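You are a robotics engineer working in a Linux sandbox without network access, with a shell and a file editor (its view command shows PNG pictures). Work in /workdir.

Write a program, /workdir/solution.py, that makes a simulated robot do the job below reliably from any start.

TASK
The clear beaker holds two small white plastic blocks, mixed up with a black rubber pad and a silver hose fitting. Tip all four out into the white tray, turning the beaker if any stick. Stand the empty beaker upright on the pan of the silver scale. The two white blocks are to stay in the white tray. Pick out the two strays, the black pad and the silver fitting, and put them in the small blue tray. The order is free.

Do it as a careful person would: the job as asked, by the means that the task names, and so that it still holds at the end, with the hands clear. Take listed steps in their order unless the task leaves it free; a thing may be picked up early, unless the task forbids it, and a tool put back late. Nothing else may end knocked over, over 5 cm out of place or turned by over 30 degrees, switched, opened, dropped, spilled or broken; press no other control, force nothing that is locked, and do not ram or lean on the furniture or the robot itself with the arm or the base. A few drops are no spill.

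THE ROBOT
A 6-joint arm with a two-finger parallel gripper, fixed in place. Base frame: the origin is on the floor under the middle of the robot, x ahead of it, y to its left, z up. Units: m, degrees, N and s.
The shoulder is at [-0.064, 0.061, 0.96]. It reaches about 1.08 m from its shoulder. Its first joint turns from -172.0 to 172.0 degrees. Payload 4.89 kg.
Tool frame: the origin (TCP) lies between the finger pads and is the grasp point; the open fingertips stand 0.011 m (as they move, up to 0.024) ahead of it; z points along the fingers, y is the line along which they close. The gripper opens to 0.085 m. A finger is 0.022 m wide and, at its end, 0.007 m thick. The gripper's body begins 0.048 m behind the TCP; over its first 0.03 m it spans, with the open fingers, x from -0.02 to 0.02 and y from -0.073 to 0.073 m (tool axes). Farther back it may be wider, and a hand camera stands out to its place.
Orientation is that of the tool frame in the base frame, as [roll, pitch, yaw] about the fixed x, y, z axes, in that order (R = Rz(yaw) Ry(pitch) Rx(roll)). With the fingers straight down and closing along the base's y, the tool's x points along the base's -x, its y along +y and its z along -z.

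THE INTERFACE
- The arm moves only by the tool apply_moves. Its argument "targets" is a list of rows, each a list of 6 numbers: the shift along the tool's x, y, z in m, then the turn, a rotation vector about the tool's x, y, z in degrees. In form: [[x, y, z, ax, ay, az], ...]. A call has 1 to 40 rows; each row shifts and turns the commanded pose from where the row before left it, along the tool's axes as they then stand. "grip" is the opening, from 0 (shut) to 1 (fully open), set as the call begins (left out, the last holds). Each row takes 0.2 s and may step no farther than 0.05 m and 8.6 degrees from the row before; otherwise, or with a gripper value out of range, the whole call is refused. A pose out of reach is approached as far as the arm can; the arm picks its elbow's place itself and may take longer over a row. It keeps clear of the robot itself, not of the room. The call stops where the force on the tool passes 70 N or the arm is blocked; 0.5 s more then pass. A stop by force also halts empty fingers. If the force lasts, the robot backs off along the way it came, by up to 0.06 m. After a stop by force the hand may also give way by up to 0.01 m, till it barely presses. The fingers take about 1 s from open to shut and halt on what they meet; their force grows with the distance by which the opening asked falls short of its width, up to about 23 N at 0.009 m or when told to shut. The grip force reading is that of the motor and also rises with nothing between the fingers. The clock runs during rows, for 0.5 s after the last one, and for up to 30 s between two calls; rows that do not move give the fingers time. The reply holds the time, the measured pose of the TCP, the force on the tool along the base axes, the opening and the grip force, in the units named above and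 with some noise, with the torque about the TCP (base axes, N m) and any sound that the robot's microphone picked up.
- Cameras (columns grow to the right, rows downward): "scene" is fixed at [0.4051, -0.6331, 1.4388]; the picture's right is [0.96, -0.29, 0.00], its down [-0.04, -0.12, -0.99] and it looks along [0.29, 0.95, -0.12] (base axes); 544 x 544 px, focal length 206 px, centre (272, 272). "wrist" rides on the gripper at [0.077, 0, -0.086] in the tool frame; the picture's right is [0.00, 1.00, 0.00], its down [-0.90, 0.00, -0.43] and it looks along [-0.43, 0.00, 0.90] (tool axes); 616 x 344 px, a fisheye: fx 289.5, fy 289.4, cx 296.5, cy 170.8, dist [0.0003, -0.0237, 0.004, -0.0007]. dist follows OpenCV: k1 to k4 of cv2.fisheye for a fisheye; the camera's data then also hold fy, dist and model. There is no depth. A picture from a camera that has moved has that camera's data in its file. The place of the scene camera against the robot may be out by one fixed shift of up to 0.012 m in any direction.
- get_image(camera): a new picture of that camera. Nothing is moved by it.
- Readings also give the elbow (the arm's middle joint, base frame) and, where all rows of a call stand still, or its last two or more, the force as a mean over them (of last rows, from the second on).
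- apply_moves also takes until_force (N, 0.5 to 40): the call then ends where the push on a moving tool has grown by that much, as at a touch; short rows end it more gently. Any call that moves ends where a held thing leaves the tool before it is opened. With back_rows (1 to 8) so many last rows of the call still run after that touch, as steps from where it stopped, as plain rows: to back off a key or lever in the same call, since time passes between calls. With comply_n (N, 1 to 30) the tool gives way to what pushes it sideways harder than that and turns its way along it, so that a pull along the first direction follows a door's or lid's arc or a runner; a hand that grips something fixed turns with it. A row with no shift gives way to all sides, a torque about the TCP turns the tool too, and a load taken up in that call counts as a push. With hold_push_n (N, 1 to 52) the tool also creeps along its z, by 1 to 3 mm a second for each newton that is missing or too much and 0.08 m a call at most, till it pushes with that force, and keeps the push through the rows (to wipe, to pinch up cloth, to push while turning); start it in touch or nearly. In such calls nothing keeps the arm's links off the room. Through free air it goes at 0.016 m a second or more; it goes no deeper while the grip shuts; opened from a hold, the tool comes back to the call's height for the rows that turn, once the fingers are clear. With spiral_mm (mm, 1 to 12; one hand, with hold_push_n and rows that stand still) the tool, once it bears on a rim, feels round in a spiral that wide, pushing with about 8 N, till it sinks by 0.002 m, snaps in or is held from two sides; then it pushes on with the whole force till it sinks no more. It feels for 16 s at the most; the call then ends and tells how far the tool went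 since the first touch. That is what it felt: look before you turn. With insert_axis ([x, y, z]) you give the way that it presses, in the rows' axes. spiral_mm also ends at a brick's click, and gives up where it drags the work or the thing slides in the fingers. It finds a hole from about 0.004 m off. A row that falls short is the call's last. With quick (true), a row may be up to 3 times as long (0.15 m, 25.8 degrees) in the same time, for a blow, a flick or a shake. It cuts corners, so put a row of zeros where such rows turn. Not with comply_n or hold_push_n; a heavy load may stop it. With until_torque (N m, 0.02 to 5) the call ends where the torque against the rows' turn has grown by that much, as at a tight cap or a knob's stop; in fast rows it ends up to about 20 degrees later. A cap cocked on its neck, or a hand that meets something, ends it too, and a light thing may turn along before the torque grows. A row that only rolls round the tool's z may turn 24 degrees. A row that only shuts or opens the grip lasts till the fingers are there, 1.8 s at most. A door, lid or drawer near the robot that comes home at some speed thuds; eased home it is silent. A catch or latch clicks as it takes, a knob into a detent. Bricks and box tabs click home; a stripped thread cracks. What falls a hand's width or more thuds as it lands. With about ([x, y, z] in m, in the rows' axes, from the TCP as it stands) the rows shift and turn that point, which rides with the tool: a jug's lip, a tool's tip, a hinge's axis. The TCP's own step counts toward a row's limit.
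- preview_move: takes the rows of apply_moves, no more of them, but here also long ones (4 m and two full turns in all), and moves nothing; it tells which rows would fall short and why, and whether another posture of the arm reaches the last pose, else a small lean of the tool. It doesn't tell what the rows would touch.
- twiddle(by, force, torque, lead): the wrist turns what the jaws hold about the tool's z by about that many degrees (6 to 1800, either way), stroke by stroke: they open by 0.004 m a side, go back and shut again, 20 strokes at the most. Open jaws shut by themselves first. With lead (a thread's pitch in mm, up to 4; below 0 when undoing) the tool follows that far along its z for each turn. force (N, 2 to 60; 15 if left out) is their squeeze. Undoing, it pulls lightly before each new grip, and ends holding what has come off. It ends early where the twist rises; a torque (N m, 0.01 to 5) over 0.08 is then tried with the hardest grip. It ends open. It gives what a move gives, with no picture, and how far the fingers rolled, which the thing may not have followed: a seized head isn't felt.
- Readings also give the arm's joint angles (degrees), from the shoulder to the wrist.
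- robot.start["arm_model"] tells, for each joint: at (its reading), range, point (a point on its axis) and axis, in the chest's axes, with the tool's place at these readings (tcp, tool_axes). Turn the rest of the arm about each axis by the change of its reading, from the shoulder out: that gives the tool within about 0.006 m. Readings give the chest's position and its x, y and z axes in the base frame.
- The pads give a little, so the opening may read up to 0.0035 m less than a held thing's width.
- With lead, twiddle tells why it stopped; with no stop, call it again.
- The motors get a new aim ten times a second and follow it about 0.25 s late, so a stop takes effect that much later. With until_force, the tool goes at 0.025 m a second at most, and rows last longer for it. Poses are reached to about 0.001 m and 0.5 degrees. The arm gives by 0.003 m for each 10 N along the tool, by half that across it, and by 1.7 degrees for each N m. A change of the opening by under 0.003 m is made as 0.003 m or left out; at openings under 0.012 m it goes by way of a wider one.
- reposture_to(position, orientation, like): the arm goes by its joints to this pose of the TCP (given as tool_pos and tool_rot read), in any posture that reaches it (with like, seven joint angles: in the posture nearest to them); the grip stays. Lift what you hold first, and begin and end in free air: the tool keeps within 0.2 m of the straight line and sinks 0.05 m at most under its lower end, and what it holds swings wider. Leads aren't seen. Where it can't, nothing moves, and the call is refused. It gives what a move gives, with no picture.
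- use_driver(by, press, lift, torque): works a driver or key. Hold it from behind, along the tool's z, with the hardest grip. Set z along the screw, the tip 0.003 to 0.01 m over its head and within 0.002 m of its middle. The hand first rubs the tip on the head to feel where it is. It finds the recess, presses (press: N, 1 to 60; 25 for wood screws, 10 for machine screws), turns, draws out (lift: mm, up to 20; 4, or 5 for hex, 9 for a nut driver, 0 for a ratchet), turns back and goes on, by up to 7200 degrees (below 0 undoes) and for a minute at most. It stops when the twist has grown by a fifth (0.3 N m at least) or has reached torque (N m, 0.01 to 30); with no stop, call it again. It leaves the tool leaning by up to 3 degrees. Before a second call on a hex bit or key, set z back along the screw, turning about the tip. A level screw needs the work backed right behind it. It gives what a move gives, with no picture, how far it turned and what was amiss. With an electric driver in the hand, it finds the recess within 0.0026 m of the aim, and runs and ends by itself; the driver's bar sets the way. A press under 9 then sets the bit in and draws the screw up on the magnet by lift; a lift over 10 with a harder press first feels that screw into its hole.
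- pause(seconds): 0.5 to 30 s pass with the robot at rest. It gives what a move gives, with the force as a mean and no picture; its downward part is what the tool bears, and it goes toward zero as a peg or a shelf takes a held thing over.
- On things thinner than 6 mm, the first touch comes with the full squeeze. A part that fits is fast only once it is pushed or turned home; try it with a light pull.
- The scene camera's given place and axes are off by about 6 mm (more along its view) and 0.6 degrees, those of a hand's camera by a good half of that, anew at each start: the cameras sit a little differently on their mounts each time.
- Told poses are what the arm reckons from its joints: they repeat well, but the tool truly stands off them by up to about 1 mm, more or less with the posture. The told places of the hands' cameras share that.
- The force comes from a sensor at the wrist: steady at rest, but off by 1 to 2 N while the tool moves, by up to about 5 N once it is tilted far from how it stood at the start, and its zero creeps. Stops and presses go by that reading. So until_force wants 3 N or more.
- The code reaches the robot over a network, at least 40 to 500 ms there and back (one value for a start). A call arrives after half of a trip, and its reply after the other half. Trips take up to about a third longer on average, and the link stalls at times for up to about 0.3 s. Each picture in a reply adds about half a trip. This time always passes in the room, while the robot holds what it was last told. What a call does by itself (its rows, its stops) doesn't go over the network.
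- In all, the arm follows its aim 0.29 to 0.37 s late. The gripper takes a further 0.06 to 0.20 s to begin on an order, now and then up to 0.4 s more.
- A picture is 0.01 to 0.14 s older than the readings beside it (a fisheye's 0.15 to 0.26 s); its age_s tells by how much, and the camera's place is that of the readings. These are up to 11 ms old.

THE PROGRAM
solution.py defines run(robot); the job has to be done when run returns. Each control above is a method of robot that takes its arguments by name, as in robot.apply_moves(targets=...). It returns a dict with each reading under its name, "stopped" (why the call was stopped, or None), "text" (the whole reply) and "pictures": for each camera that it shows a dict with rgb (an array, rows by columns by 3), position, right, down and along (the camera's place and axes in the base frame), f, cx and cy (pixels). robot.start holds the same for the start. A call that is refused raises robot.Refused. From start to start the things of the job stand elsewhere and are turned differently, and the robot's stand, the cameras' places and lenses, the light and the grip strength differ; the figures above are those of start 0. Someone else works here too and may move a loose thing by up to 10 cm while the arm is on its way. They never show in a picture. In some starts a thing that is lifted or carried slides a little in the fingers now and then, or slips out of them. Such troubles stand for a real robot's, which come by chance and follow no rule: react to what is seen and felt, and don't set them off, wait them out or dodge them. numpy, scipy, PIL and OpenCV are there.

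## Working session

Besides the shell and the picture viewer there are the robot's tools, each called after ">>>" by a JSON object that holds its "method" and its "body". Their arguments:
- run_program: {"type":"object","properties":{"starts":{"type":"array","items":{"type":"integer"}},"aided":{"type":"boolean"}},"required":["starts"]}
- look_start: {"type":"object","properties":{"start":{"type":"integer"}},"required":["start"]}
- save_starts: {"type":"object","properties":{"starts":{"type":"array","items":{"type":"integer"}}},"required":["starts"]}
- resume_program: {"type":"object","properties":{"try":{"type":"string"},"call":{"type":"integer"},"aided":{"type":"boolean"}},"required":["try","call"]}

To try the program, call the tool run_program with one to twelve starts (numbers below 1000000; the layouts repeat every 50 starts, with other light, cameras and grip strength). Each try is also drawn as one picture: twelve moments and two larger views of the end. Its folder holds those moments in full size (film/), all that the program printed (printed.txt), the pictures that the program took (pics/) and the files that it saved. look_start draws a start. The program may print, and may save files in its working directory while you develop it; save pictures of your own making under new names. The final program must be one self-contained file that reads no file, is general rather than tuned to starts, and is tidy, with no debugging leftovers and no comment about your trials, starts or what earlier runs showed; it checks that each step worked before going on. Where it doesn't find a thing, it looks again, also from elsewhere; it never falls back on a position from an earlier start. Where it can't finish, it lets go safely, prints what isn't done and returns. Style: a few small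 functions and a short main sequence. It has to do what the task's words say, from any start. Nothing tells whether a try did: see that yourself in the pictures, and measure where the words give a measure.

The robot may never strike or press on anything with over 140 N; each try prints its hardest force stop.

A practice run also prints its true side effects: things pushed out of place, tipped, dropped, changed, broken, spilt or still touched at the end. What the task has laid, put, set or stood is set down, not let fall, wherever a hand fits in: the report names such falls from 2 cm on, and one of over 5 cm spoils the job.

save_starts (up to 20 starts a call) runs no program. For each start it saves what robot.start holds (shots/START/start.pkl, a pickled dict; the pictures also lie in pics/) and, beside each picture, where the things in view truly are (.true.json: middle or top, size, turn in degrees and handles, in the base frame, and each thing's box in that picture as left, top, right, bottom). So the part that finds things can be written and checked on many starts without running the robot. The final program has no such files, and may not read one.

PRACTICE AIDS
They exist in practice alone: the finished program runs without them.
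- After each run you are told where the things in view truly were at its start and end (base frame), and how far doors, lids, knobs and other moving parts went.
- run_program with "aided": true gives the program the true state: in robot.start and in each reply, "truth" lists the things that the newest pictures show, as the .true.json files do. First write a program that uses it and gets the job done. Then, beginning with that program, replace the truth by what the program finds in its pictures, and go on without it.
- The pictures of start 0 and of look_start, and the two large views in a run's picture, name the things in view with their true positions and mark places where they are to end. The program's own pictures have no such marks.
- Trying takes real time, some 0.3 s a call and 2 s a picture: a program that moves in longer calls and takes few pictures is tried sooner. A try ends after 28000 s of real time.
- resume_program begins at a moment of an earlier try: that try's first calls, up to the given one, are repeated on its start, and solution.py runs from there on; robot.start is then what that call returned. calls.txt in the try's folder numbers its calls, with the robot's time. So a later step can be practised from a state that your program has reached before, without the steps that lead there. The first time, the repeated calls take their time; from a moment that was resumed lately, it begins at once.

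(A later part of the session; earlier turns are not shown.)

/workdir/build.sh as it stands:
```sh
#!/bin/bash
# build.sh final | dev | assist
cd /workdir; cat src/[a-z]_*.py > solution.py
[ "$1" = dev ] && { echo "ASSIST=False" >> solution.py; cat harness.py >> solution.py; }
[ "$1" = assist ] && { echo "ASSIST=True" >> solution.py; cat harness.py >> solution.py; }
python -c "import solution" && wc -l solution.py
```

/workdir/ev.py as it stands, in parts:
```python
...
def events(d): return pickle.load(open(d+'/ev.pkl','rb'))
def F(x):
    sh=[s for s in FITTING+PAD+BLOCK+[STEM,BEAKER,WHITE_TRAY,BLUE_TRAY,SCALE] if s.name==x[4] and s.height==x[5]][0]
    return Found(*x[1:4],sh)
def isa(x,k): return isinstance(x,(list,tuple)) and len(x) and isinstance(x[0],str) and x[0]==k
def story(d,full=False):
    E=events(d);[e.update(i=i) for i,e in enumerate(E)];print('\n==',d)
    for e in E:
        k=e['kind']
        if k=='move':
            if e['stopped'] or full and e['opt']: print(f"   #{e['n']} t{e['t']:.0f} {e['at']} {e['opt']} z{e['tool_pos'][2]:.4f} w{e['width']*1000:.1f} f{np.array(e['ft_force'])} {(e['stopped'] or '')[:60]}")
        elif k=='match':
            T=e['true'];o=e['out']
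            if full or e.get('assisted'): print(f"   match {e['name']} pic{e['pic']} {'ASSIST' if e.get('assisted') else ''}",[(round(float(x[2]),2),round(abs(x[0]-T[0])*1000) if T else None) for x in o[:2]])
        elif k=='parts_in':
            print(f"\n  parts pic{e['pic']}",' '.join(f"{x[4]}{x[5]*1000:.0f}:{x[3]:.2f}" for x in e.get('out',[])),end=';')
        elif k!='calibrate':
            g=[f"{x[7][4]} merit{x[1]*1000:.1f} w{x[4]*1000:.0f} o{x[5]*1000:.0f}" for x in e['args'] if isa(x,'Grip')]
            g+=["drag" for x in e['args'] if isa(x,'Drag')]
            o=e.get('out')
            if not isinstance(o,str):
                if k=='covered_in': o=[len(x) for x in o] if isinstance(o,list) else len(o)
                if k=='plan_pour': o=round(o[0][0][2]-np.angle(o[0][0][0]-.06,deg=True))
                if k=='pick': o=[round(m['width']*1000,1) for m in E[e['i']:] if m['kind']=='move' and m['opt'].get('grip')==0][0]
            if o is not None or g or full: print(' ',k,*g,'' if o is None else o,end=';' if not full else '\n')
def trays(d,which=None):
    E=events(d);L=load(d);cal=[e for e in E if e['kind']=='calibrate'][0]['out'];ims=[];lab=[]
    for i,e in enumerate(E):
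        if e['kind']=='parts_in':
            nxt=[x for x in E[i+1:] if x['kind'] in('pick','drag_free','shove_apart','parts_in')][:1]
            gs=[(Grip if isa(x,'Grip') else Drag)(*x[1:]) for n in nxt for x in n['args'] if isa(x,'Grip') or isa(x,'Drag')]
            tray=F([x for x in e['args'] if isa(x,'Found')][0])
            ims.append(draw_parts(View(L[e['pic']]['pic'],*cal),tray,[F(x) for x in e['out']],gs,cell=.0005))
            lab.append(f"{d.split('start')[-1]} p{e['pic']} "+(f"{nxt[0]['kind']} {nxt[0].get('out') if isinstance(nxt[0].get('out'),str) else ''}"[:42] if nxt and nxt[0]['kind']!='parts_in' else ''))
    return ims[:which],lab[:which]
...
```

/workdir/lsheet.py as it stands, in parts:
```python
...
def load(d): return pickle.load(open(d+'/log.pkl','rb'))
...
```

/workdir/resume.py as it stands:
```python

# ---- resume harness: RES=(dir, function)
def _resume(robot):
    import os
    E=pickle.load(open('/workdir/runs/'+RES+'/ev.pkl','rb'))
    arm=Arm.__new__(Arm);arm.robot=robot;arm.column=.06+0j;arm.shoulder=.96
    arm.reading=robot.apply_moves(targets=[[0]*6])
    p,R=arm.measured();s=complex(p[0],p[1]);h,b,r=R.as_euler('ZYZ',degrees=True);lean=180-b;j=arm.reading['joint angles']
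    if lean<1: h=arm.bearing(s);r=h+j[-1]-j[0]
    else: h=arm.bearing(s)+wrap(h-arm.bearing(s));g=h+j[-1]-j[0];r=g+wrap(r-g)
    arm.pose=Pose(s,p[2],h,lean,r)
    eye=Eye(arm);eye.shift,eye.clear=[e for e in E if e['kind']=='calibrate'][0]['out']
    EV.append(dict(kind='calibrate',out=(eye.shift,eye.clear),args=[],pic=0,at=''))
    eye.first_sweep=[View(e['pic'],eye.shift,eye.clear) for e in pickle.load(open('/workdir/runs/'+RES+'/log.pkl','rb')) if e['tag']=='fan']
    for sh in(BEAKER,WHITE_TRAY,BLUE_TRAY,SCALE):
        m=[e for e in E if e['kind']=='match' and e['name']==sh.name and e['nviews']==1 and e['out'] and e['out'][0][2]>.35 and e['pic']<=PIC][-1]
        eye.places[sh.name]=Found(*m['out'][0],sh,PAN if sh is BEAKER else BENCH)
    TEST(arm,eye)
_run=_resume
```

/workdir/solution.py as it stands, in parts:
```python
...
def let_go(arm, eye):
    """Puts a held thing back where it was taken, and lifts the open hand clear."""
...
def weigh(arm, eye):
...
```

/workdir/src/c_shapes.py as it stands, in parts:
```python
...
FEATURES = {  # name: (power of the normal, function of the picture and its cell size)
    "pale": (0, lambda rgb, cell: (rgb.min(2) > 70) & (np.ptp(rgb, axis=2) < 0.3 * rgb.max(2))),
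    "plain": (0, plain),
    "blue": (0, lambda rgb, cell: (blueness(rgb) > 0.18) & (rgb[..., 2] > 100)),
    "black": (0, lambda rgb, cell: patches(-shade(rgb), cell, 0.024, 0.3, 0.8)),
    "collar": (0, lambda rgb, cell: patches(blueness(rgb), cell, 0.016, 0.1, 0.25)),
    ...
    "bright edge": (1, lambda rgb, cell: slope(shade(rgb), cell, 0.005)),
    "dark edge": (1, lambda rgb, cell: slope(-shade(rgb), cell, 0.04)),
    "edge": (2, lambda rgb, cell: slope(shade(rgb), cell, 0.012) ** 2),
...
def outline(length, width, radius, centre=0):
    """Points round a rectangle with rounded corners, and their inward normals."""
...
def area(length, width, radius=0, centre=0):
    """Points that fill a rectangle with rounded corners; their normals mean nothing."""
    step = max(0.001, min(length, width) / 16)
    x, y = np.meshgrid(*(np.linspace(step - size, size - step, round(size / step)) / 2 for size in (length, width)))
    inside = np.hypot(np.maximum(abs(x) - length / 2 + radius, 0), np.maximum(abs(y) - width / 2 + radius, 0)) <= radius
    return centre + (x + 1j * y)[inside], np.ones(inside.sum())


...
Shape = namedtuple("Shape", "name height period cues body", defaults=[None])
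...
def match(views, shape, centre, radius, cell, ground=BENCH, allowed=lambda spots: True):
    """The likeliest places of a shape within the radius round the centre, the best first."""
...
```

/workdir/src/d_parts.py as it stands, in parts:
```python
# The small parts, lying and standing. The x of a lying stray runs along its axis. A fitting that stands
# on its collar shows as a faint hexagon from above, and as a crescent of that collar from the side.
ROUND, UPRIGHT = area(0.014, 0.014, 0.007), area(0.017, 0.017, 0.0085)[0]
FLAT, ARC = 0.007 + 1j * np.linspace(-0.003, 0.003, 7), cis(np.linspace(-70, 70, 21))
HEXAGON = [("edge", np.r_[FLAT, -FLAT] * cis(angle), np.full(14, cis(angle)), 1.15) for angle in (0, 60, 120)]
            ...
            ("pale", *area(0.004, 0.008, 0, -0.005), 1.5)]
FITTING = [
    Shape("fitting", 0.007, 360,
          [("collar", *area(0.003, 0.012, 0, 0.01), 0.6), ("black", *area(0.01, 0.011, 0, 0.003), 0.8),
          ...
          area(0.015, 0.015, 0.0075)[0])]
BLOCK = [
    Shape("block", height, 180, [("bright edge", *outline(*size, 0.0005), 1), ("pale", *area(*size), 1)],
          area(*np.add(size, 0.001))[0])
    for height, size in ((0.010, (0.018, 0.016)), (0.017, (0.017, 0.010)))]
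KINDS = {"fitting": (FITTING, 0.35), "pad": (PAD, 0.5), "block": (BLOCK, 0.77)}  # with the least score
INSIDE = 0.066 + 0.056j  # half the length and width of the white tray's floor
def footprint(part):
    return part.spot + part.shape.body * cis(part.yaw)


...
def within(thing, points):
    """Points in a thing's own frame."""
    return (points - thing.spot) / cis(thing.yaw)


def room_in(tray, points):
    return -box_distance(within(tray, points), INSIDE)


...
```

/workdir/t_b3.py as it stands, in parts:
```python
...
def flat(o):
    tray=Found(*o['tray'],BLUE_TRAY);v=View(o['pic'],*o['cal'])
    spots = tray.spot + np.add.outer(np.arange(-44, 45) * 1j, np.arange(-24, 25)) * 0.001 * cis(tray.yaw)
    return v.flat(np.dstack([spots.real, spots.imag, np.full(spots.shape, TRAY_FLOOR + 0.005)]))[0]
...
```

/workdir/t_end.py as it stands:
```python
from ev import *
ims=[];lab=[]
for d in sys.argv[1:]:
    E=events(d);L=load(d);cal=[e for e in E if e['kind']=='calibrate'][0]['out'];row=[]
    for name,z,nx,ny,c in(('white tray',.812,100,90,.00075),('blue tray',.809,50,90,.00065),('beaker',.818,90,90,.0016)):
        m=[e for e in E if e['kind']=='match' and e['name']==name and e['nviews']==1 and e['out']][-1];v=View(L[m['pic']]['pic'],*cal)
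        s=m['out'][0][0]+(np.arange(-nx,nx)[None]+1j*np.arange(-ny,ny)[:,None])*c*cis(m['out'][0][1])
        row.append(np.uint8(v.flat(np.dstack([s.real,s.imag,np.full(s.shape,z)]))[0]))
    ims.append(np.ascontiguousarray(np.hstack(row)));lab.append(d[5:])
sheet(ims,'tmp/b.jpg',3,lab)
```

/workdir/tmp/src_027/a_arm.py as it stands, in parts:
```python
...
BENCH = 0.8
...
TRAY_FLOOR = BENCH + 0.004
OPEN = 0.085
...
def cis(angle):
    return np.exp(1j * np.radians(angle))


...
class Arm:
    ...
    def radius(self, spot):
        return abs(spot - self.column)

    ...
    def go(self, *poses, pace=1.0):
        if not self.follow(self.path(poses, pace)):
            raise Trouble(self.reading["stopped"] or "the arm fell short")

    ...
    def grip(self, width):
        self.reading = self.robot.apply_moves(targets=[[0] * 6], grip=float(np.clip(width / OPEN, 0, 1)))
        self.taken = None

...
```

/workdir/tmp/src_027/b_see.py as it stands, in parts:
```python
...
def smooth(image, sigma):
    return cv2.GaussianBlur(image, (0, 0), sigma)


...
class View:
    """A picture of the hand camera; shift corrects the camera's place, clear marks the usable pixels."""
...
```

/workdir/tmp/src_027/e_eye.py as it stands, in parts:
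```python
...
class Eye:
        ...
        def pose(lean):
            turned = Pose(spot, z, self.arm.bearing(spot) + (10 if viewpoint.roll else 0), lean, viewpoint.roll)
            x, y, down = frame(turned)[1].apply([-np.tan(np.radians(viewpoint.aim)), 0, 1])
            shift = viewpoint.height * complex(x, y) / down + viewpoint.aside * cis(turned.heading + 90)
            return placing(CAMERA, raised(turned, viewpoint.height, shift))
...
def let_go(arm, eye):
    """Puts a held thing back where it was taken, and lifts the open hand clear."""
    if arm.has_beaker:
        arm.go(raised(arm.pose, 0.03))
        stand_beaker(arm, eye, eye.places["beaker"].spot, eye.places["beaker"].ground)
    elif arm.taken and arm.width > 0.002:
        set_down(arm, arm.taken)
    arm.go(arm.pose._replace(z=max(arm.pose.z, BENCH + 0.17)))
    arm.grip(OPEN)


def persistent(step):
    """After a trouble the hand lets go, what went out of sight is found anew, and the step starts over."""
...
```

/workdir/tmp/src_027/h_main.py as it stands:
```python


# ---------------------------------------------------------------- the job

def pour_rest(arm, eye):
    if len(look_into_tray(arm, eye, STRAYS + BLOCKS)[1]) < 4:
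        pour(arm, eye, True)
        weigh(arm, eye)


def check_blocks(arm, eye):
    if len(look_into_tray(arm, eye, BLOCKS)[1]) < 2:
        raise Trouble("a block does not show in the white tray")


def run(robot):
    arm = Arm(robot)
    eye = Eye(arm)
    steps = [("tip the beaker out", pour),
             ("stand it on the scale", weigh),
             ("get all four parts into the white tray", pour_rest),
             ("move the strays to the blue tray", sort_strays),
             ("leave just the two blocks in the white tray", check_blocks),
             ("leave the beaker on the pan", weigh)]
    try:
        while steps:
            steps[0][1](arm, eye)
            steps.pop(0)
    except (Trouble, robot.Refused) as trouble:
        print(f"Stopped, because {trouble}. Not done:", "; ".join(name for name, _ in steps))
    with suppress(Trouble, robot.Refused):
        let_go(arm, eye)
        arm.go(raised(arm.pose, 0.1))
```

```bash
cd /workdir && python - <<'E'
p='src/e_eye.py';s=open(p).read()
s=s.replace('''    arm.go(arm.pose._replace(z=max(arm.pose.z, BENCH + 0.17)))
    arm.grip(OPEN)
''','''    arm.go(arm.pose._replace(z=max(arm.pose.z, BENCH + 0.17)))
    if arm.radius(arm.pose.spot) < 0.6:
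        arm.go(arm.pose._replace(lean=0))  # a leaning hand would bring the wrist too near the column
    arm.grip(OPEN)
''')
open(p,'w').write(s)
E
cat > t_blk.py <<'E'
from ev import *
from multiprocessing import Pool
cv2.setNumThreads(1)
def one(d):
    try: E=events(d);cal=[e for e in E if e['kind']=='calibrate'][0]['out']
    except Exception: return []
    L=load(d);out=[];P=[e for e in E if e['kind']=='parts_in']
    for e in P[:1]+[e for e in P[1:-1] if any(x[4]=='fitting' for x in e['out'])+any(x[4]=='pad' for x in e['out'])<2][:2]+P[-1:]:
        tray=F([x for x in e['args'] if isa(x,'Found')][0]);v=View(L[e['pic']]['pic'],*cal);parts=[F(x) for x in e['out'] if x[4]!='block'];sc=[]
        for p in best_first(p for sh in BLOCK for p in match([v],sh,tray.spot,.085,.0006,TRAY_FLOOR,lambda s:room_in(tray,s)>.002)):
            if all(abs(footprint(o)-p.spot).min()>.002 for o in parts) and room_in(tray,footprint(p)).min()>-.004: parts.append(p);sc.append(p.score)
        s=tray.spot+area(.1,.08)[0]*cis(tray.yaw);rgb=v.flat(np.dstack([s.real,s.imag,np.full(s.shape,TRAY_FLOOR)]))[0]
        out.append((d[5:].replace('_start',':')+f"p{e['pic']}",*(sc+[0,0,0])[:3],(rgb.min(2)>250).mean()))
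    return out
R=sum(Pool().map(one,sorted(glob.glob('runs/02[4-7]*_start*')+glob.glob('runs/03[12]*_start*'))),[])
print(len(R));print('second',' '.join(f'{r[0]}={r[2]:.2f}(sat{r[4]:.2f})' for r in sorted(R,key=lambda r:r[2])[:12]))
print('third',np.round(np.percentile([r[3] for r in R],[50,75,90,95,99])*100),' '.join(f'{r[0]}={r[3]:.2f}' for r in sorted(R,key=lambda r:-r[3])[:12]))
print('sat',' '.join(f'{r[0]}={r[4]:.2f}({r[2]:.2f})' for r in sorted(R,key=lambda r:-r[4])[:12]))
E
time python t_blk.py
```

```text
222
second 032:156p27=0.58(sat0.91) 024:26p43=0.66(sat0.02) 024:26p42=0.66(sat0.00) 032:156p30=0.70(sat0.49) 024:26p19=0.71(sat0.00) 024:27p19=0.81(sat0.00) 024:29p23=0.82(sat0.00) 024:29p24=0.82(sat0.00) 024:29p19=0.84(sat0.00) 031:128p19=0.84(sat0.00) 027:115p19=0.89(sat0.00) 027:115p23=0.90(sat0.00)
third [66. 69. 73. 75. 78.] 026:34p19=0.84 032:136p19=0.80 025:33p19=0.79 031:129p41=0.78 027:122p24=0.77 024:21p19=0.77 026:64p19=0.76 026:52p23=0.76 027:117p24=0.75 032:138p19=0.75 026:63p19=0.75 031:126p19=0.75
sat 032:156p27=0.91(0.58) 027:106p26=0.88(0.94) 026:50p26=0.77(0.96) 026:50p23=0.70(0.96) 032:156p24=0.66(0.92) 026:50p19=0.65(0.96) 026:51p31=0.63(0.96) 027:106p23=0.61(0.94) 026:51p25=0.58(0.96) 032:156p30=0.49(0.70) 031:130p23=0.47(0.97) 032:156p20=0.47(0.94)
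real	1m28.512s
user	2m40.062s
sys	0m4.205s
```

```bash
cd /workdir && cat > t_blk2.py <<'E'
from ev import *
from multiprocessing import Pool
cv2.setNumThreads(1)
FEATURES['glare']=(0,lambda rgb,cell:rgb.min(2)>245)
pts,nor=outline(.017,.017,.0005);h=len(pts)//2
G=Shape('block',.01,360,[('dark edge',pts[:h],-nor[:h],1),('glare',*area(.017,.017),.9)],BLOCK[0].body)
def one(d):
    try: E=events(d);cal=[e for e in E if e['kind']=='calibrate'][0]['out']
    except Exception: return []
    L=load(d);out=[];P=[e for e in E if e['kind']=='parts_in']
    for e in P:
        tray=F([x for x in e['args'] if isa(x,'Found')][0]);v=View(L[e['pic']]['pic'],*cal);parts=[F(x) for x in e['out']]
        s=tray.spot+area(.1,.08)[0]*cis(tray.yaw);rgb=v.flat(np.dstack([s.real,s.imag,np.full(s.shape,TRAY_FLOOR)]))[0];sat=(rgb.min(2)>245).mean()
        if sat<.1: continue
        o=match([v],G,tray.spot,.085,.0006,TRAY_FLOOR,lambda s:room_in(tray,s)>.002)
        new=[p for p in o if all(abs(footprint(q)-p.spot).min()>.002 for q in parts) and room_in(tray,footprint(p)).min()>-.004]
        old=[round(max([p.score for p in o if abs(p.spot-q.spot)<.005],default=0),2) for q in parts if q.shape.name=='block']
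        out.append((d[5:].replace('_start',':')+f"p{e['pic']}",new[0].score if new else 0,np.round(within(tray,new[0].spot)*1000) if new else 0,round(sat,2),old))
    return out
R=sum(Pool().map(one,sorted(glob.glob('runs/02[4-7]*_start*')+glob.glob('runs/03[12]*_start*'))),[])
print(len(R))
for r in sorted(R,key=lambda r:-r[1])[:12]: print(r[0],round(r[1],2),r[2],r[3],[float(x) for x in r[4]])
print(np.percentile([x for r in R for x in r[4]],[5,25,50])*100)
E
time python t_blk2.py
```

```text
140
032:156p30 0.75 (14+20j) 0.63 [0.41]
027:105p112 0.72 (4-5j) 0.62 [0.49]
027:105p86 0.72 (4-5j) 0.57 [0.43]
032:156p29 0.71 (16+20j) 0.9 [0.0]
032:156p28 0.7 (16+21j) 0.79 [0.39]
032:156p27 0.6 (16+21j) 0.94 [0.51]
027:105p111 0.6 (4-5j) 0.88 [0.54]
027:105p85 0.58 (4-5j) 0.9 [0.53]
026:50p19 0.54 (18+8j) 0.7 [0.77, 0.74]
026:50p20 0.52 (17+7j) 0.7 [0.77, 0.82]
031:135p20 0.5 (31-14j) 0.81 [0.87]
026:50p23 0.49 (18+8j) 0.79 [0.81, 0.68]
[ 0. 36. 47.]
real	0m49.398s
user	1m30.132s
sys	0m2.056s
```

```bash
cd /workdir && python - <<'E'
p='src/c_shapes.py';s=open(p).read()
s=s.replace('''    "plain": (0, plain),
''','''    "glare": (0, lambda rgb, cell: rgb.min(2) > 245),
    "plain": (0, plain),
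''')
open(p,'w').write(s)
p='src/d_parts.py';s=open(p).read()
s=s.replace('''# on its collar shows as a faint hexagon from above, and as a crescent of that collar from the side.
''','''# on its collar shows as a faint hexagon from above, and as a crescent of that collar from the side.
# Of a block in glare only the corner on its shaded side shows.
''')
s=s.replace('''FITTING = [
''','''SIDE = 0.0085 + 1j * np.linspace(-0.008, 0.008, 17)
CORNER = [("dark edge", np.r_[SIDE, 1j * SIDE], np.repeat([1, 1j], 17), 0.68), ("glare", *area(0.017, 0.017), 1.12)]
FITTING = [
''')
s=s.replace('''BLOCK = [
    Shape("block", height, 180, [("bright edge", *outline(*size, 0.0005), 1), ("pale", *area(*size), 1)],
          area(*np.add(size, 0.001))[0])
    for height, size in ((0.010, (0.018, 0.016)), (0.017, (0.017, 0.010)))]
''','''BLOCK = [
    *(Shape("block", height, 180, [("bright edge", *outline(*size, 0.0005), 1), ("pale", *area(*size), 1)],
            area(*np.add(size, 0.001))[0]) for height, size in ((0.010, (0.018, 0.016)), (0.017, (0.017, 0.010)))),
    Shape("block", 0.011, 360, CORNER, area(0.019, 0.019)[0])]
''')
open(p,'w').write(s)
p='src/h_main.py';s=open(p).read()
s=s.replace('''             ("leave just the two blocks in the white tray", check_blocks),
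             ("leave the beaker on the pan", weigh)]''','''             ("leave the beaker on the pan", weigh),
             ("leave the two blocks in the white tray", check_blocks)]''')
open(p,'w').write(s)
E
cat > t_blk3.py <<'E'
from ev import *
from multiprocessing import Pool
cv2.setNumThreads(1)
def one(d):
    try: E=events(d);cal=[e for e in E if e['kind']=='calibrate'][0]['out']
    except Exception: return []
    L=load(d);out=[];P=[e for e in E if e['kind']=='parts_in']
    for e in P:
        tray=F([x for x in e['args'] if isa(x,'Found')][0]);v=View(L[e['pic']]['pic'],*cal);parts=[F(x) for x in e['out']]
        s=tray.spot+area(.12,.1)[0]*cis(tray.yaw);rgb=v.flat(np.dstack([s.real,s.imag,np.full(s.shape,TRAY_FLOOR)]))[0]
        if (rgb.min(2)>245).mean()<.015: continue
        o=match([v],BLOCK[2],tray.spot,.085,.0006,TRAY_FLOOR,lambda s:room_in(tray,s)>.002);n=d[5:].replace('_start',':')+f"p{e['pic']}"
        new=[p for p in o if all(abs(footprint(q)-p.spot).min()>.002 for q in parts) and room_in(tray,footprint(p)).min()>-.004]
        if new and new[0].score>.65: out.append(f'{n} new {new[0].score:.2f} {np.round(within(tray,new[0].spot)*1000)} blocks={sum(q.shape.name=="block" for q in parts)}')
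        out+=[f'{n} beats {q.score:.2f}<{p.score:.2f} h{q.shape.height} off{abs(p.spot-q.spot)*1000:.1f}' for q in parts if q.shape.name=='block' for p in o if abs(p.spot-q.spot)<.012 and p.score>q.score]
    return out
print(*sum(Pool().map(one,sorted(glob.glob('runs/02[4-7]*_start*')+glob.glob('runs/03[12]*_start*'))),[]),sep='\n')
E
python t_blk3.py
```

```text
026:50p19 new 0.66 (18+8j) blocks=2
027:105p85 new 0.74 (4-5j) blocks=1
027:105p86 new 0.85 (4-6j) blocks=1
027:105p111 new 0.69 (4-5j) blocks=1
027:105p112 new 0.89 (4-5j) blocks=1
027:105p114 beats 0.79<0.86 h0.01 off0.3
032:156p27 new 0.76 (16+21j) blocks=1
032:156p28 new 0.82 (16+21j) blocks=1
032:156p29 new 0.88 (16+20j) blocks=1
032:156p30 new 0.89 (15+19j) blocks=1
```

```bash
cd /workdir && ./build.sh dev && cat >> solution.py <<'E'

RES='032_start150';PIC=19
def TEST(arm,eye):
    arm.taken=None;eye.places.pop('scale');eye.places['beaker']=eye.places['beaker']._replace(ground=BENCH)
    let_go(arm,eye);weigh(arm,eye);print('done',eye.places['scale'][:3])
E
cat resume.py >> solution.py
```

```text
1046 solution.py
```

>>> {"method": "resume_program", "body": {"try": "032_start150", "call": 76}}

```text
start 150: the program ran to its end; ended at 337 s after 59 calls; force stops 0; side effects: none; picture: runs/034_start150/film.png
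truly, at the start (base frame, m): lab beaker middle [0.37, 0.375, 0.847], turned 14.0 degrees; weighing tray middle [0.636, 0.187, 0.817], turned -90.0 degrees; bench scale pan top [0.528, 0.57, 0.818], turned -45.0 degrees; weighing tray top [0.636, 0.187, 0.804], turned -90.0 degrees; spacer tray middle [0.871, -0.007, 0.807], turned -43.0 degrees; parts bin middle [-0.092, 0.785, 1.093], turned 135.0 degrees
truly, at the end (base frame, m): lab beaker middle [0.527, 0.567, 0.865], turned 50.0 degrees; weighing tray middle [0.636, 0.187, 0.817], turned -90.0 degrees; bench scale pan top [0.528, 0.57, 0.818], turned -45.0 degrees; weighing tray top [0.636, 0.187, 0.804], turned -90.0 degrees; spare clamp pad middle [0.617, 0.195, 0.809], turned 10.0 degrees; spacer tray middle [0.871, -0.007, 0.807], turned -43.0 degrees; hose fitting middle [0.647, 0.213, 0.811], turned -33.0 degrees; bench scale middle [0.515, 0.557, 0.809], turned -45.0 degrees; bench scale tare button middle [0.493, 0.457, 0.819], slid to -0.0 (shut 0.0, open 0.002); printer switch middle [0.708, 0.446, 0.895], turned to 60.0 degrees (shut 0.0, open 60.0); antistatic brush middle [0.734, 0.649, 0.817], turned -145.0 degrees; alcohol dispenser dish middle [0.686, 0.799, 0.882], slid to -0.0 (shut 0.0, open 0.012); print button middle [0.743, 0.4, 0.89], slid to -0.0 (shut 0.0, open 0.004); alcohol dispenser middle [0.686, 0.799, 0.84], turned 135.0 degrees; label roll middle [0.79, 0.486, 0.833], turned 135.0 degrees; tester power switch middle [0.8, 0.303, 0.864], turned to 60.0 degrees (shut 0.0, open 60.0)
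truly, parts that move: bench scale tare button slides from 0 (shut) to 2 (open) mm: -0 at the start, -0 to -0 on the way, -0 at the end; emergency stop button slides from 0 (shut) to 8 (open) mm: 0 at the start, 0 to 0 on the way, 0 at the end; mode dial turns from 0 (shut) to 120 (open) degrees: 0 at the start, 0 to 0 on the way, 0 at the end; tester power switch turns from 0 (shut) to 60 (open) degrees: 60 at the start, 60 to 60 on the way, 60 at the end; printer switch turns from 0 (shut) to 60 (open) degrees: 60 at the start, 60 to 60 on the way, 60 at the end; outer toggle clamp turns from 0 (shut) to 58 (open) degrees: -0 at the start, -0 to -0 on the way, -0 at the end; alcohol dispenser dish slides from 0 (shut) to 12 (open) mm: -0 at the start, -0 to -0 on the way, -0 at the end; fan rotor turns from 0 (shut) to 360 (open) degrees: 0 at the start, 0 to 0 on the way, 0 at the end
done (np.complex128(0.5157535880112893+0.5578801367624914j), np.float64(314.8413198365997), np.float64(0.6604503855816868))
```

```bash
cd /workdir && python t_end.py $(ls -d runs/032_* | grep -v 150); ls shots | tr '\n' ' '
```

```text
0 1 10 11 12 13 14 15 16 17 18 19 2 20 21 22 23 24 25 26 27 28 29 3 30 31 32 33 34 35 36 37 38 39 4 5 6 7 8 9 
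```

View /workdir/tmp/b.jpg

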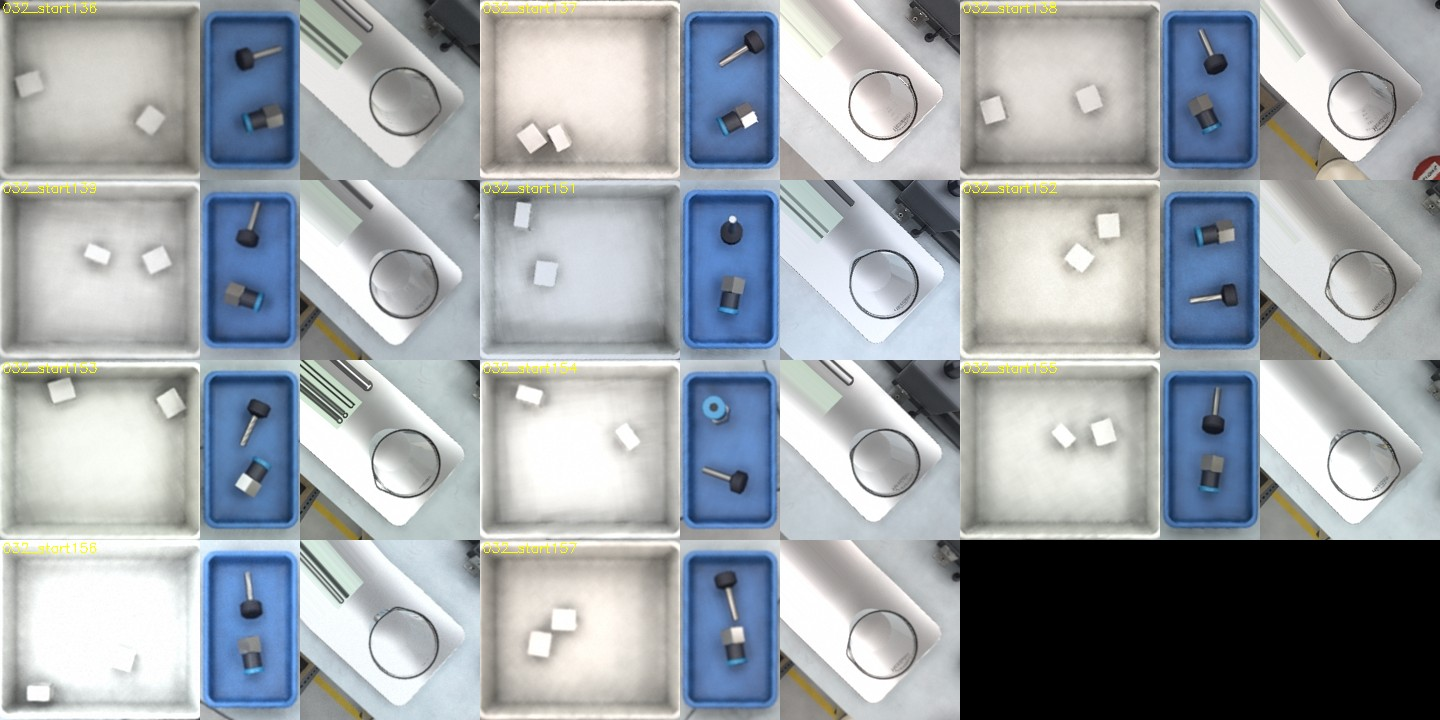

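>>> {"method": "save_starts", "body": {"starts": [200,201,202,203,204,205,206,207,208,209,210,211,212,213,214,215,216,217,218,219]}}

```text
shots/200: start.pkl, pics/000_scene.true.json, pics/000_wrist.true.json
shots/201: start.pkl, pics/000_scene.true.json, pics/000_wrist.true.json
shots/202: start.pkl, pics/000_scene.true.json, pics/000_wrist.true.json
shots/203: start.pkl, pics/000_scene.true.json, pics/000_wrist.true.json
shots/204: start.pkl, pics/000_scene.true.json, pics/000_wrist.true.json
shots/205: start.pkl, pics/000_scene.true.json, pics/000_wrist.true.json
shots/206: start.pkl, pics/000_scene.true.json, pics/000_wrist.true.json
shots/207: start.pkl, pics/000_scene.true.json, pics/000_wrist.true.json
shots/208: start.pkl, pics/000_scene.true.json, pics/000_wrist.true.json
shots/209: start.pkl, pics/000_scene.true.json, pics/000_wrist.true.json
shots/210: start.pkl, pics/000_scene.true.json, pics/000_wrist.true.json
shots/211: start.pkl, pics/000_scene.true.json, pics/000_wrist.true.json
shots/212: start.pkl, pics/000_scene.true.json, pics/000_wrist.true.json
shots/213: start.pkl, pics/000_scene.true.json, pics/000_wrist.true.json
shots/214: start.pkl, pics/000_scene.true.json, pics/000_wrist.true.json
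shots/215: start.pkl, pics/000_scene.true.json, pics/000_wrist.true.json
shots/216: start.pkl, pics/000_scene.true.json, pics/000_wrist.true.json
shots/217: start.pkl, pics/000_scene.true.json, pics/000_wrist.true.json
shots/218: start.pkl, pics/000_scene.true.json, pics/000_wrist.true.json
shots/219: start.pkl, pics/000_scene.true.json, pics/000_wrist.true.json
```

>>> {"method": "save_starts", "body": {"starts": [220,221,222,223,224,225,226,227,228,229,230,231,232,233,234,235,236,237,238,239]}}

```text
shots/220: start.pkl, pics/000_scene.true.json, pics/000_wrist.true.json
shots/221: start.pkl, pics/000_scene.true.json, pics/000_wrist.true.json
shots/222: start.pkl, pics/000_scene.true.json, pics/000_wrist.true.json
shots/223: start.pkl, pics/000_scene.true.json, pics/000_wrist.true.json
shots/224: start.pkl, pics/000_scene.true.json, pics/000_wrist.true.json
shots/225: start.pkl, pics/000_scene.true.json, pics/000_wrist.true.json
shots/226: start.pkl, pics/000_scene.true.json, pics/000_wrist.true.json
shots/227: start.pkl, pics/000_scene.true.json, pics/000_wrist.true.json
shots/228: start.pkl, pics/000_scene.true.json, pics/000_wrist.true.json
shots/229: start.pkl, pics/000_scene.true.json, pics/000_wrist.true.json
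shots/230: start.pkl, pics/000_scene.true.json, pics/000_wrist.true.json
shots/231: start.pkl, pics/000_scene.true.json, pics/000_wrist.true.json
shots/232: start.pkl, pics/000_scene.true.json, pics/000_wrist.true.json
shots/233: start.pkl, pics/000_scene.true.json, pics/000_wrist.true.json
shots/234: start.pkl, pics/000_scene.true.json, pics/000_wrist.true.json
shots/235: start.pkl, pics/000_scene.true.json, pics/000_wrist.true.json
shots/236: start.pkl, pics/000_scene.true.json, pics/000_wrist.true.json
shots/237: start.pkl, pics/000_scene.true.json, pics/000_wrist.true.json
shots/238: start.pkl, pics/000_scene.true.json, pics/000_wrist.true.json
shots/239: start.pkl, pics/000_scene.true.json, pics/000_wrist.true.json
```

>>> {"method": "save_starts", "body": {"starts": [250,251,252,253,254,255,256,257,258,259,260,261,262,263,264,265,266,267,268,269]}}

```text
shots/250: start.pkl, pics/000_scene.true.json, pics/000_wrist.true.json
shots/251: start.pkl, pics/000_scene.true.json, pics/000_wrist.true.json
shots/252: start.pkl, pics/000_scene.true.json, pics/000_wrist.true.json
shots/253: start.pkl, pics/000_scene.true.json, pics/000_wrist.true.json
shots/254: start.pkl, pics/000_scene.true.json, pics/000_wrist.true.json
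shots/255: start.pkl, pics/000_scene.true.json, pics/000_wrist.true.json
shots/256: start.pkl, pics/000_scene.true.json, pics/000_wrist.true.json
shots/257: start.pkl, pics/000_scene.true.json, pics/000_wrist.true.json
shots/258: start.pkl, pics/000_scene.true.json, pics/000_wrist.true.json
shots/259: start.pkl, pics/000_scene.true.json, pics/000_wrist.true.json
shots/260: start.pkl, pics/000_scene.true.json, pics/000_wrist.true.json
shots/261: start.pkl, pics/000_scene.true.json, pics/000_wrist.true.json
shots/262: start.pkl, pics/000_scene.true.json, pics/000_wrist.true.json
shots/263: start.pkl, pics/000_scene.true.json, pics/000_wrist.true.json
shots/264: start.pkl, pics/000_scene.true.json, pics/000_wrist.true.json
shots/265: start.pkl, pics/000_scene.true.json, pics/000_wrist.true.json
shots/266: start.pkl, pics/000_scene.true.json, pics/000_wrist.true.json
shots/267: start.pkl, pics/000_scene.true.json, pics/000_wrist.true.json
shots/268: start.pkl, pics/000_scene.true.json, pics/000_wrist.true.json
shots/269: start.pkl, pics/000_scene.true.json, pics/000_wrist.true.json
```

>>> {"method": "save_starts", "body": {"starts": [270,271,272,273,274,275,276,277,278,279,280,281,282,283,284,285,286,287,288,289]}}

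```text
shots/270: start.pkl, pics/000_scene.true.json, pics/000_wrist.true.json
shots/271: start.pkl, pics/000_scene.true.json, pics/000_wrist.true.json
shots/272: start.pkl, pics/000_scene.true.json, pics/000_wrist.true.json
shots/273: start.pkl, pics/000_scene.true.json, pics/000_wrist.true.json
shots/274: start.pkl, pics/000_scene.true.json, pics/000_wrist.true.json
shots/275: start.pkl, pics/000_scene.true.json, pics/000_wrist.true.json
shots/276: start.pkl, pics/000_scene.true.json, pics/000_wrist.true.json
shots/277: start.pkl, pics/000_scene.true.json, pics/000_wrist.true.json
shots/278: start.pkl, pics/000_scene.true.json, pics/000_wrist.true.json
shots/279: start.pkl, pics/000_scene.true.json, pics/000_wrist.true.json
shots/280: start.pkl, pics/000_scene.true.json, pics/000_wrist.true.json
shots/281: start.pkl, pics/000_scene.true.json, pics/000_wrist.true.json
shots/282: start.pkl, pics/000_scene.true.json, pics/000_wrist.true.json
shots/283: start.pkl, pics/000_scene.true.json, pics/000_wrist.true.json
shots/284: start.pkl, pics/000_scene.true.json, pics/000_wrist.true.json
shots/285: start.pkl, pics/000_scene.true.json, pics/000_wrist.true.json
shots/286: start.pkl, pics/000_scene.true.json, pics/000_wrist.true.json
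shots/287: start.pkl, pics/000_scene.true.json, pics/000_wrist.true.json
shots/288: start.pkl, pics/000_scene.true.json, pics/000_wrist.true.json
shots/289: start.pkl, pics/000_scene.true.json, pics/000_wrist.true.json
```

>>> {"method": "save_starts", "body": {"starts": [300,301,302,303,304,305,306,307,308,309,310,311,312,313,314,315,316,317,318,319]}}

```text
shots/300: start.pkl, pics/000_scene.true.json, pics/000_wrist.true.json
shots/301: start.pkl, pics/000_scene.true.json, pics/000_wrist.true.json
shots/302: start.pkl, pics/000_scene.true.json, pics/000_wrist.true.json
shots/303: start.pkl, pics/000_scene.true.json, pics/000_wrist.true.json
shots/304: start.pkl, pics/000_scene.true.json, pics/000_wrist.true.json
shots/305: start.pkl, pics/000_scene.true.json, pics/000_wrist.true.json
shots/306: start.pkl, pics/000_scene.true.json, pics/000_wrist.true.json
shots/307: start.pkl, pics/000_scene.true.json, pics/000_wrist.true.json
shots/308: start.pkl, pics/000_scene.true.json, pics/000_wrist.true.json
shots/309: start.pkl, pics/000_scene.true.json, pics/000_wrist.true.json
shots/310: start.pkl, pics/000_scene.true.json, pics/000_wrist.true.json
shots/311: start.pkl, pics/000_scene.true.json, pics/000_wrist.true.json
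shots/312: start.pkl, pics/000_scene.true.json, pics/000_wrist.true.json
shots/313: start.pkl, pics/000_scene.true.json, pics/000_wrist.true.json
shots/314: start.pkl, pics/000_scene.true.json, pics/000_wrist.true.json
shots/315: start.pkl, pics/000_scene.true.json, pics/000_wrist.true.json
shots/316: start.pkl, pics/000_scene.true.json, pics/000_wrist.true.json
shots/317: start.pkl, pics/000_scene.true.json, pics/000_wrist.true.json
shots/318: start.pkl, pics/000_scene.true.json, pics/000_wrist.true.json
shots/319: start.pkl, pics/000_scene.true.json, pics/000_wrist.true.json
```

>>> {"method": "save_starts", "body": {"starts": [320,321,322,323,324,325,326,327,328,329,330,331,332,333,334,335,336,337,338,339]}}

```text
shots/320: start.pkl, pics/000_scene.true.json, pics/000_wrist.true.json
shots/321: start.pkl, pics/000_scene.true.json, pics/000_wrist.true.json
shots/322: start.pkl, pics/000_scene.true.json, pics/000_wrist.true.json
shots/323: start.pkl, pics/000_scene.true.json, pics/000_wrist.true.json
shots/324: start.pkl, pics/000_scene.true.json, pics/000_wrist.true.json
shots/325: start.pkl, pics/000_scene.true.json, pics/000_wrist.true.json
shots/326: start.pkl, pics/000_scene.true.json, pics/000_wrist.true.json
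shots/327: start.pkl, pics/000_scene.true.json, pics/000_wrist.true.json
shots/328: start.pkl, pics/000_scene.true.json, pics/000_wrist.true.json
shots/329: start.pkl, pics/000_scene.true.json, pics/000_wrist.true.json
shots/330: start.pkl, pics/000_scene.true.json, pics/000_wrist.true.json
shots/331: start.pkl, pics/000_scene.true.json, pics/000_wrist.true.json
shots/332: start.pkl, pics/000_scene.true.json, pics/000_wrist.true.json
shots/333: start.pkl, pics/000_scene.true.json, pics/000_wrist.true.json
shots/334: start.pkl, pics/000_scene.true.json, pics/000_wrist.true.json
shots/335: start.pkl, pics/000_scene.true.json, pics/000_wrist.true.json
shots/336: start.pkl, pics/000_scene.true.json, pics/000_wrist.true.json
shots/337: start.pkl, pics/000_scene.true.json, pics/000_wrist.true.json
shots/338: start.pkl, pics/000_scene.true.json, pics/000_wrist.true.json
shots/339: start.pkl, pics/000_scene.true.json, pics/000_wrist.true.json
```

```bash
cd /workdir && cat > t_light.py <<'E'
from ev import *
def stats(rgb):
    rgb=np.float32(rgb)[:200,110:500];g=rgb.mean(2);m=(g>90)&(g<240)&(np.ptp(rgb,axis=2)<70)
    c=np.median(rgb[m]/g[m][:,None],0);hp=g-cv2.medianBlur(np.float32(g),3);gr=np.hypot(cv2.Sobel(g,-1,1,0),cv2.Sobel(g,-1,0,1));gs=smooth(g,1.5);gr2=np.hypot(cv2.Sobel(gs,-1,1,0),cv2.Sobel(gs,-1,0,1))
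    return g.mean(),(g>248).mean()*100,(c[2]-c[0])*100,(c[1]-1)*100,np.percentile(abs(hp[m]),75),np.percentile(gr,99)/np.percentile(gr2,99)
R={int(d.split('/')[-1]):stats(pickle.load(open(d+'/start.pkl','rb'))['pictures']['wrist']['rgb']) for d in glob.glob('shots/???')}
for i,n in enumerate(('mean','sat','blue','green','noise','sharp')):
    o=sorted(R,key=lambda k:R[k][i]);print(n,' '.join(f'{k}={R[k][i]:.1f}' for k in o[:4]),'... med %.1f ...'%R[o[len(o)//2]][i],' '.join(f'{k}={R[k][i]:.1f}' for k in o[-4:]))
for d in('032_start150','032_start156','031_start135','031_start132'): print(d,np.array(stats(load('runs/'+d)[0]['pic']['rgb'])))
E
python t_light.py
```

```text
mean 206=104.6 326=111.5 225=118.7 302=122.5 ... med 163.4 ... 318=213.8 229=218.9 314=220.1 331=225.2
sat 256=0.0 227=0.0 255=0.0 225=0.0 ... med 0.1 ... 239=27.3 314=27.6 273=30.8 331=52.0
blue 332=-18.3 338=-14.8 214=-12.2 206=-11.8 ... med 1.2 ... 330=14.3 308=14.6 250=19.3 218=34.3
green 230=-1.0 337=-0.8 212=-0.5 317=-0.5 ... med 1.0 ... 209=3.1 206=3.1 238=3.3 332=5.1
noise 201=0.3 219=0.7 227=0.7 317=0.7 ... med 1.0 ... 278=2.0 336=2.0 268=2.0 269=2.0
sharp 263=1.2 313=1.2 233=1.3 307=1.3 ... med 1.8 ... 258=2.1 250=2.2 209=2.2 251=2.2
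032_start150 [162.1   1.5   3.8   0.4   1.7   1.8]
032_start156 [164.    2.2   3.7   0.8   1.3   1.6]
031_start135 [188.4   0.  -15.5   2.9   1.3   1.5]
031_start132 [137.9   0.   14.2   2.    2.    1.5]
```

```bash
cd /workdir && ./build.sh dev
```

```text
1046 solution.py
```

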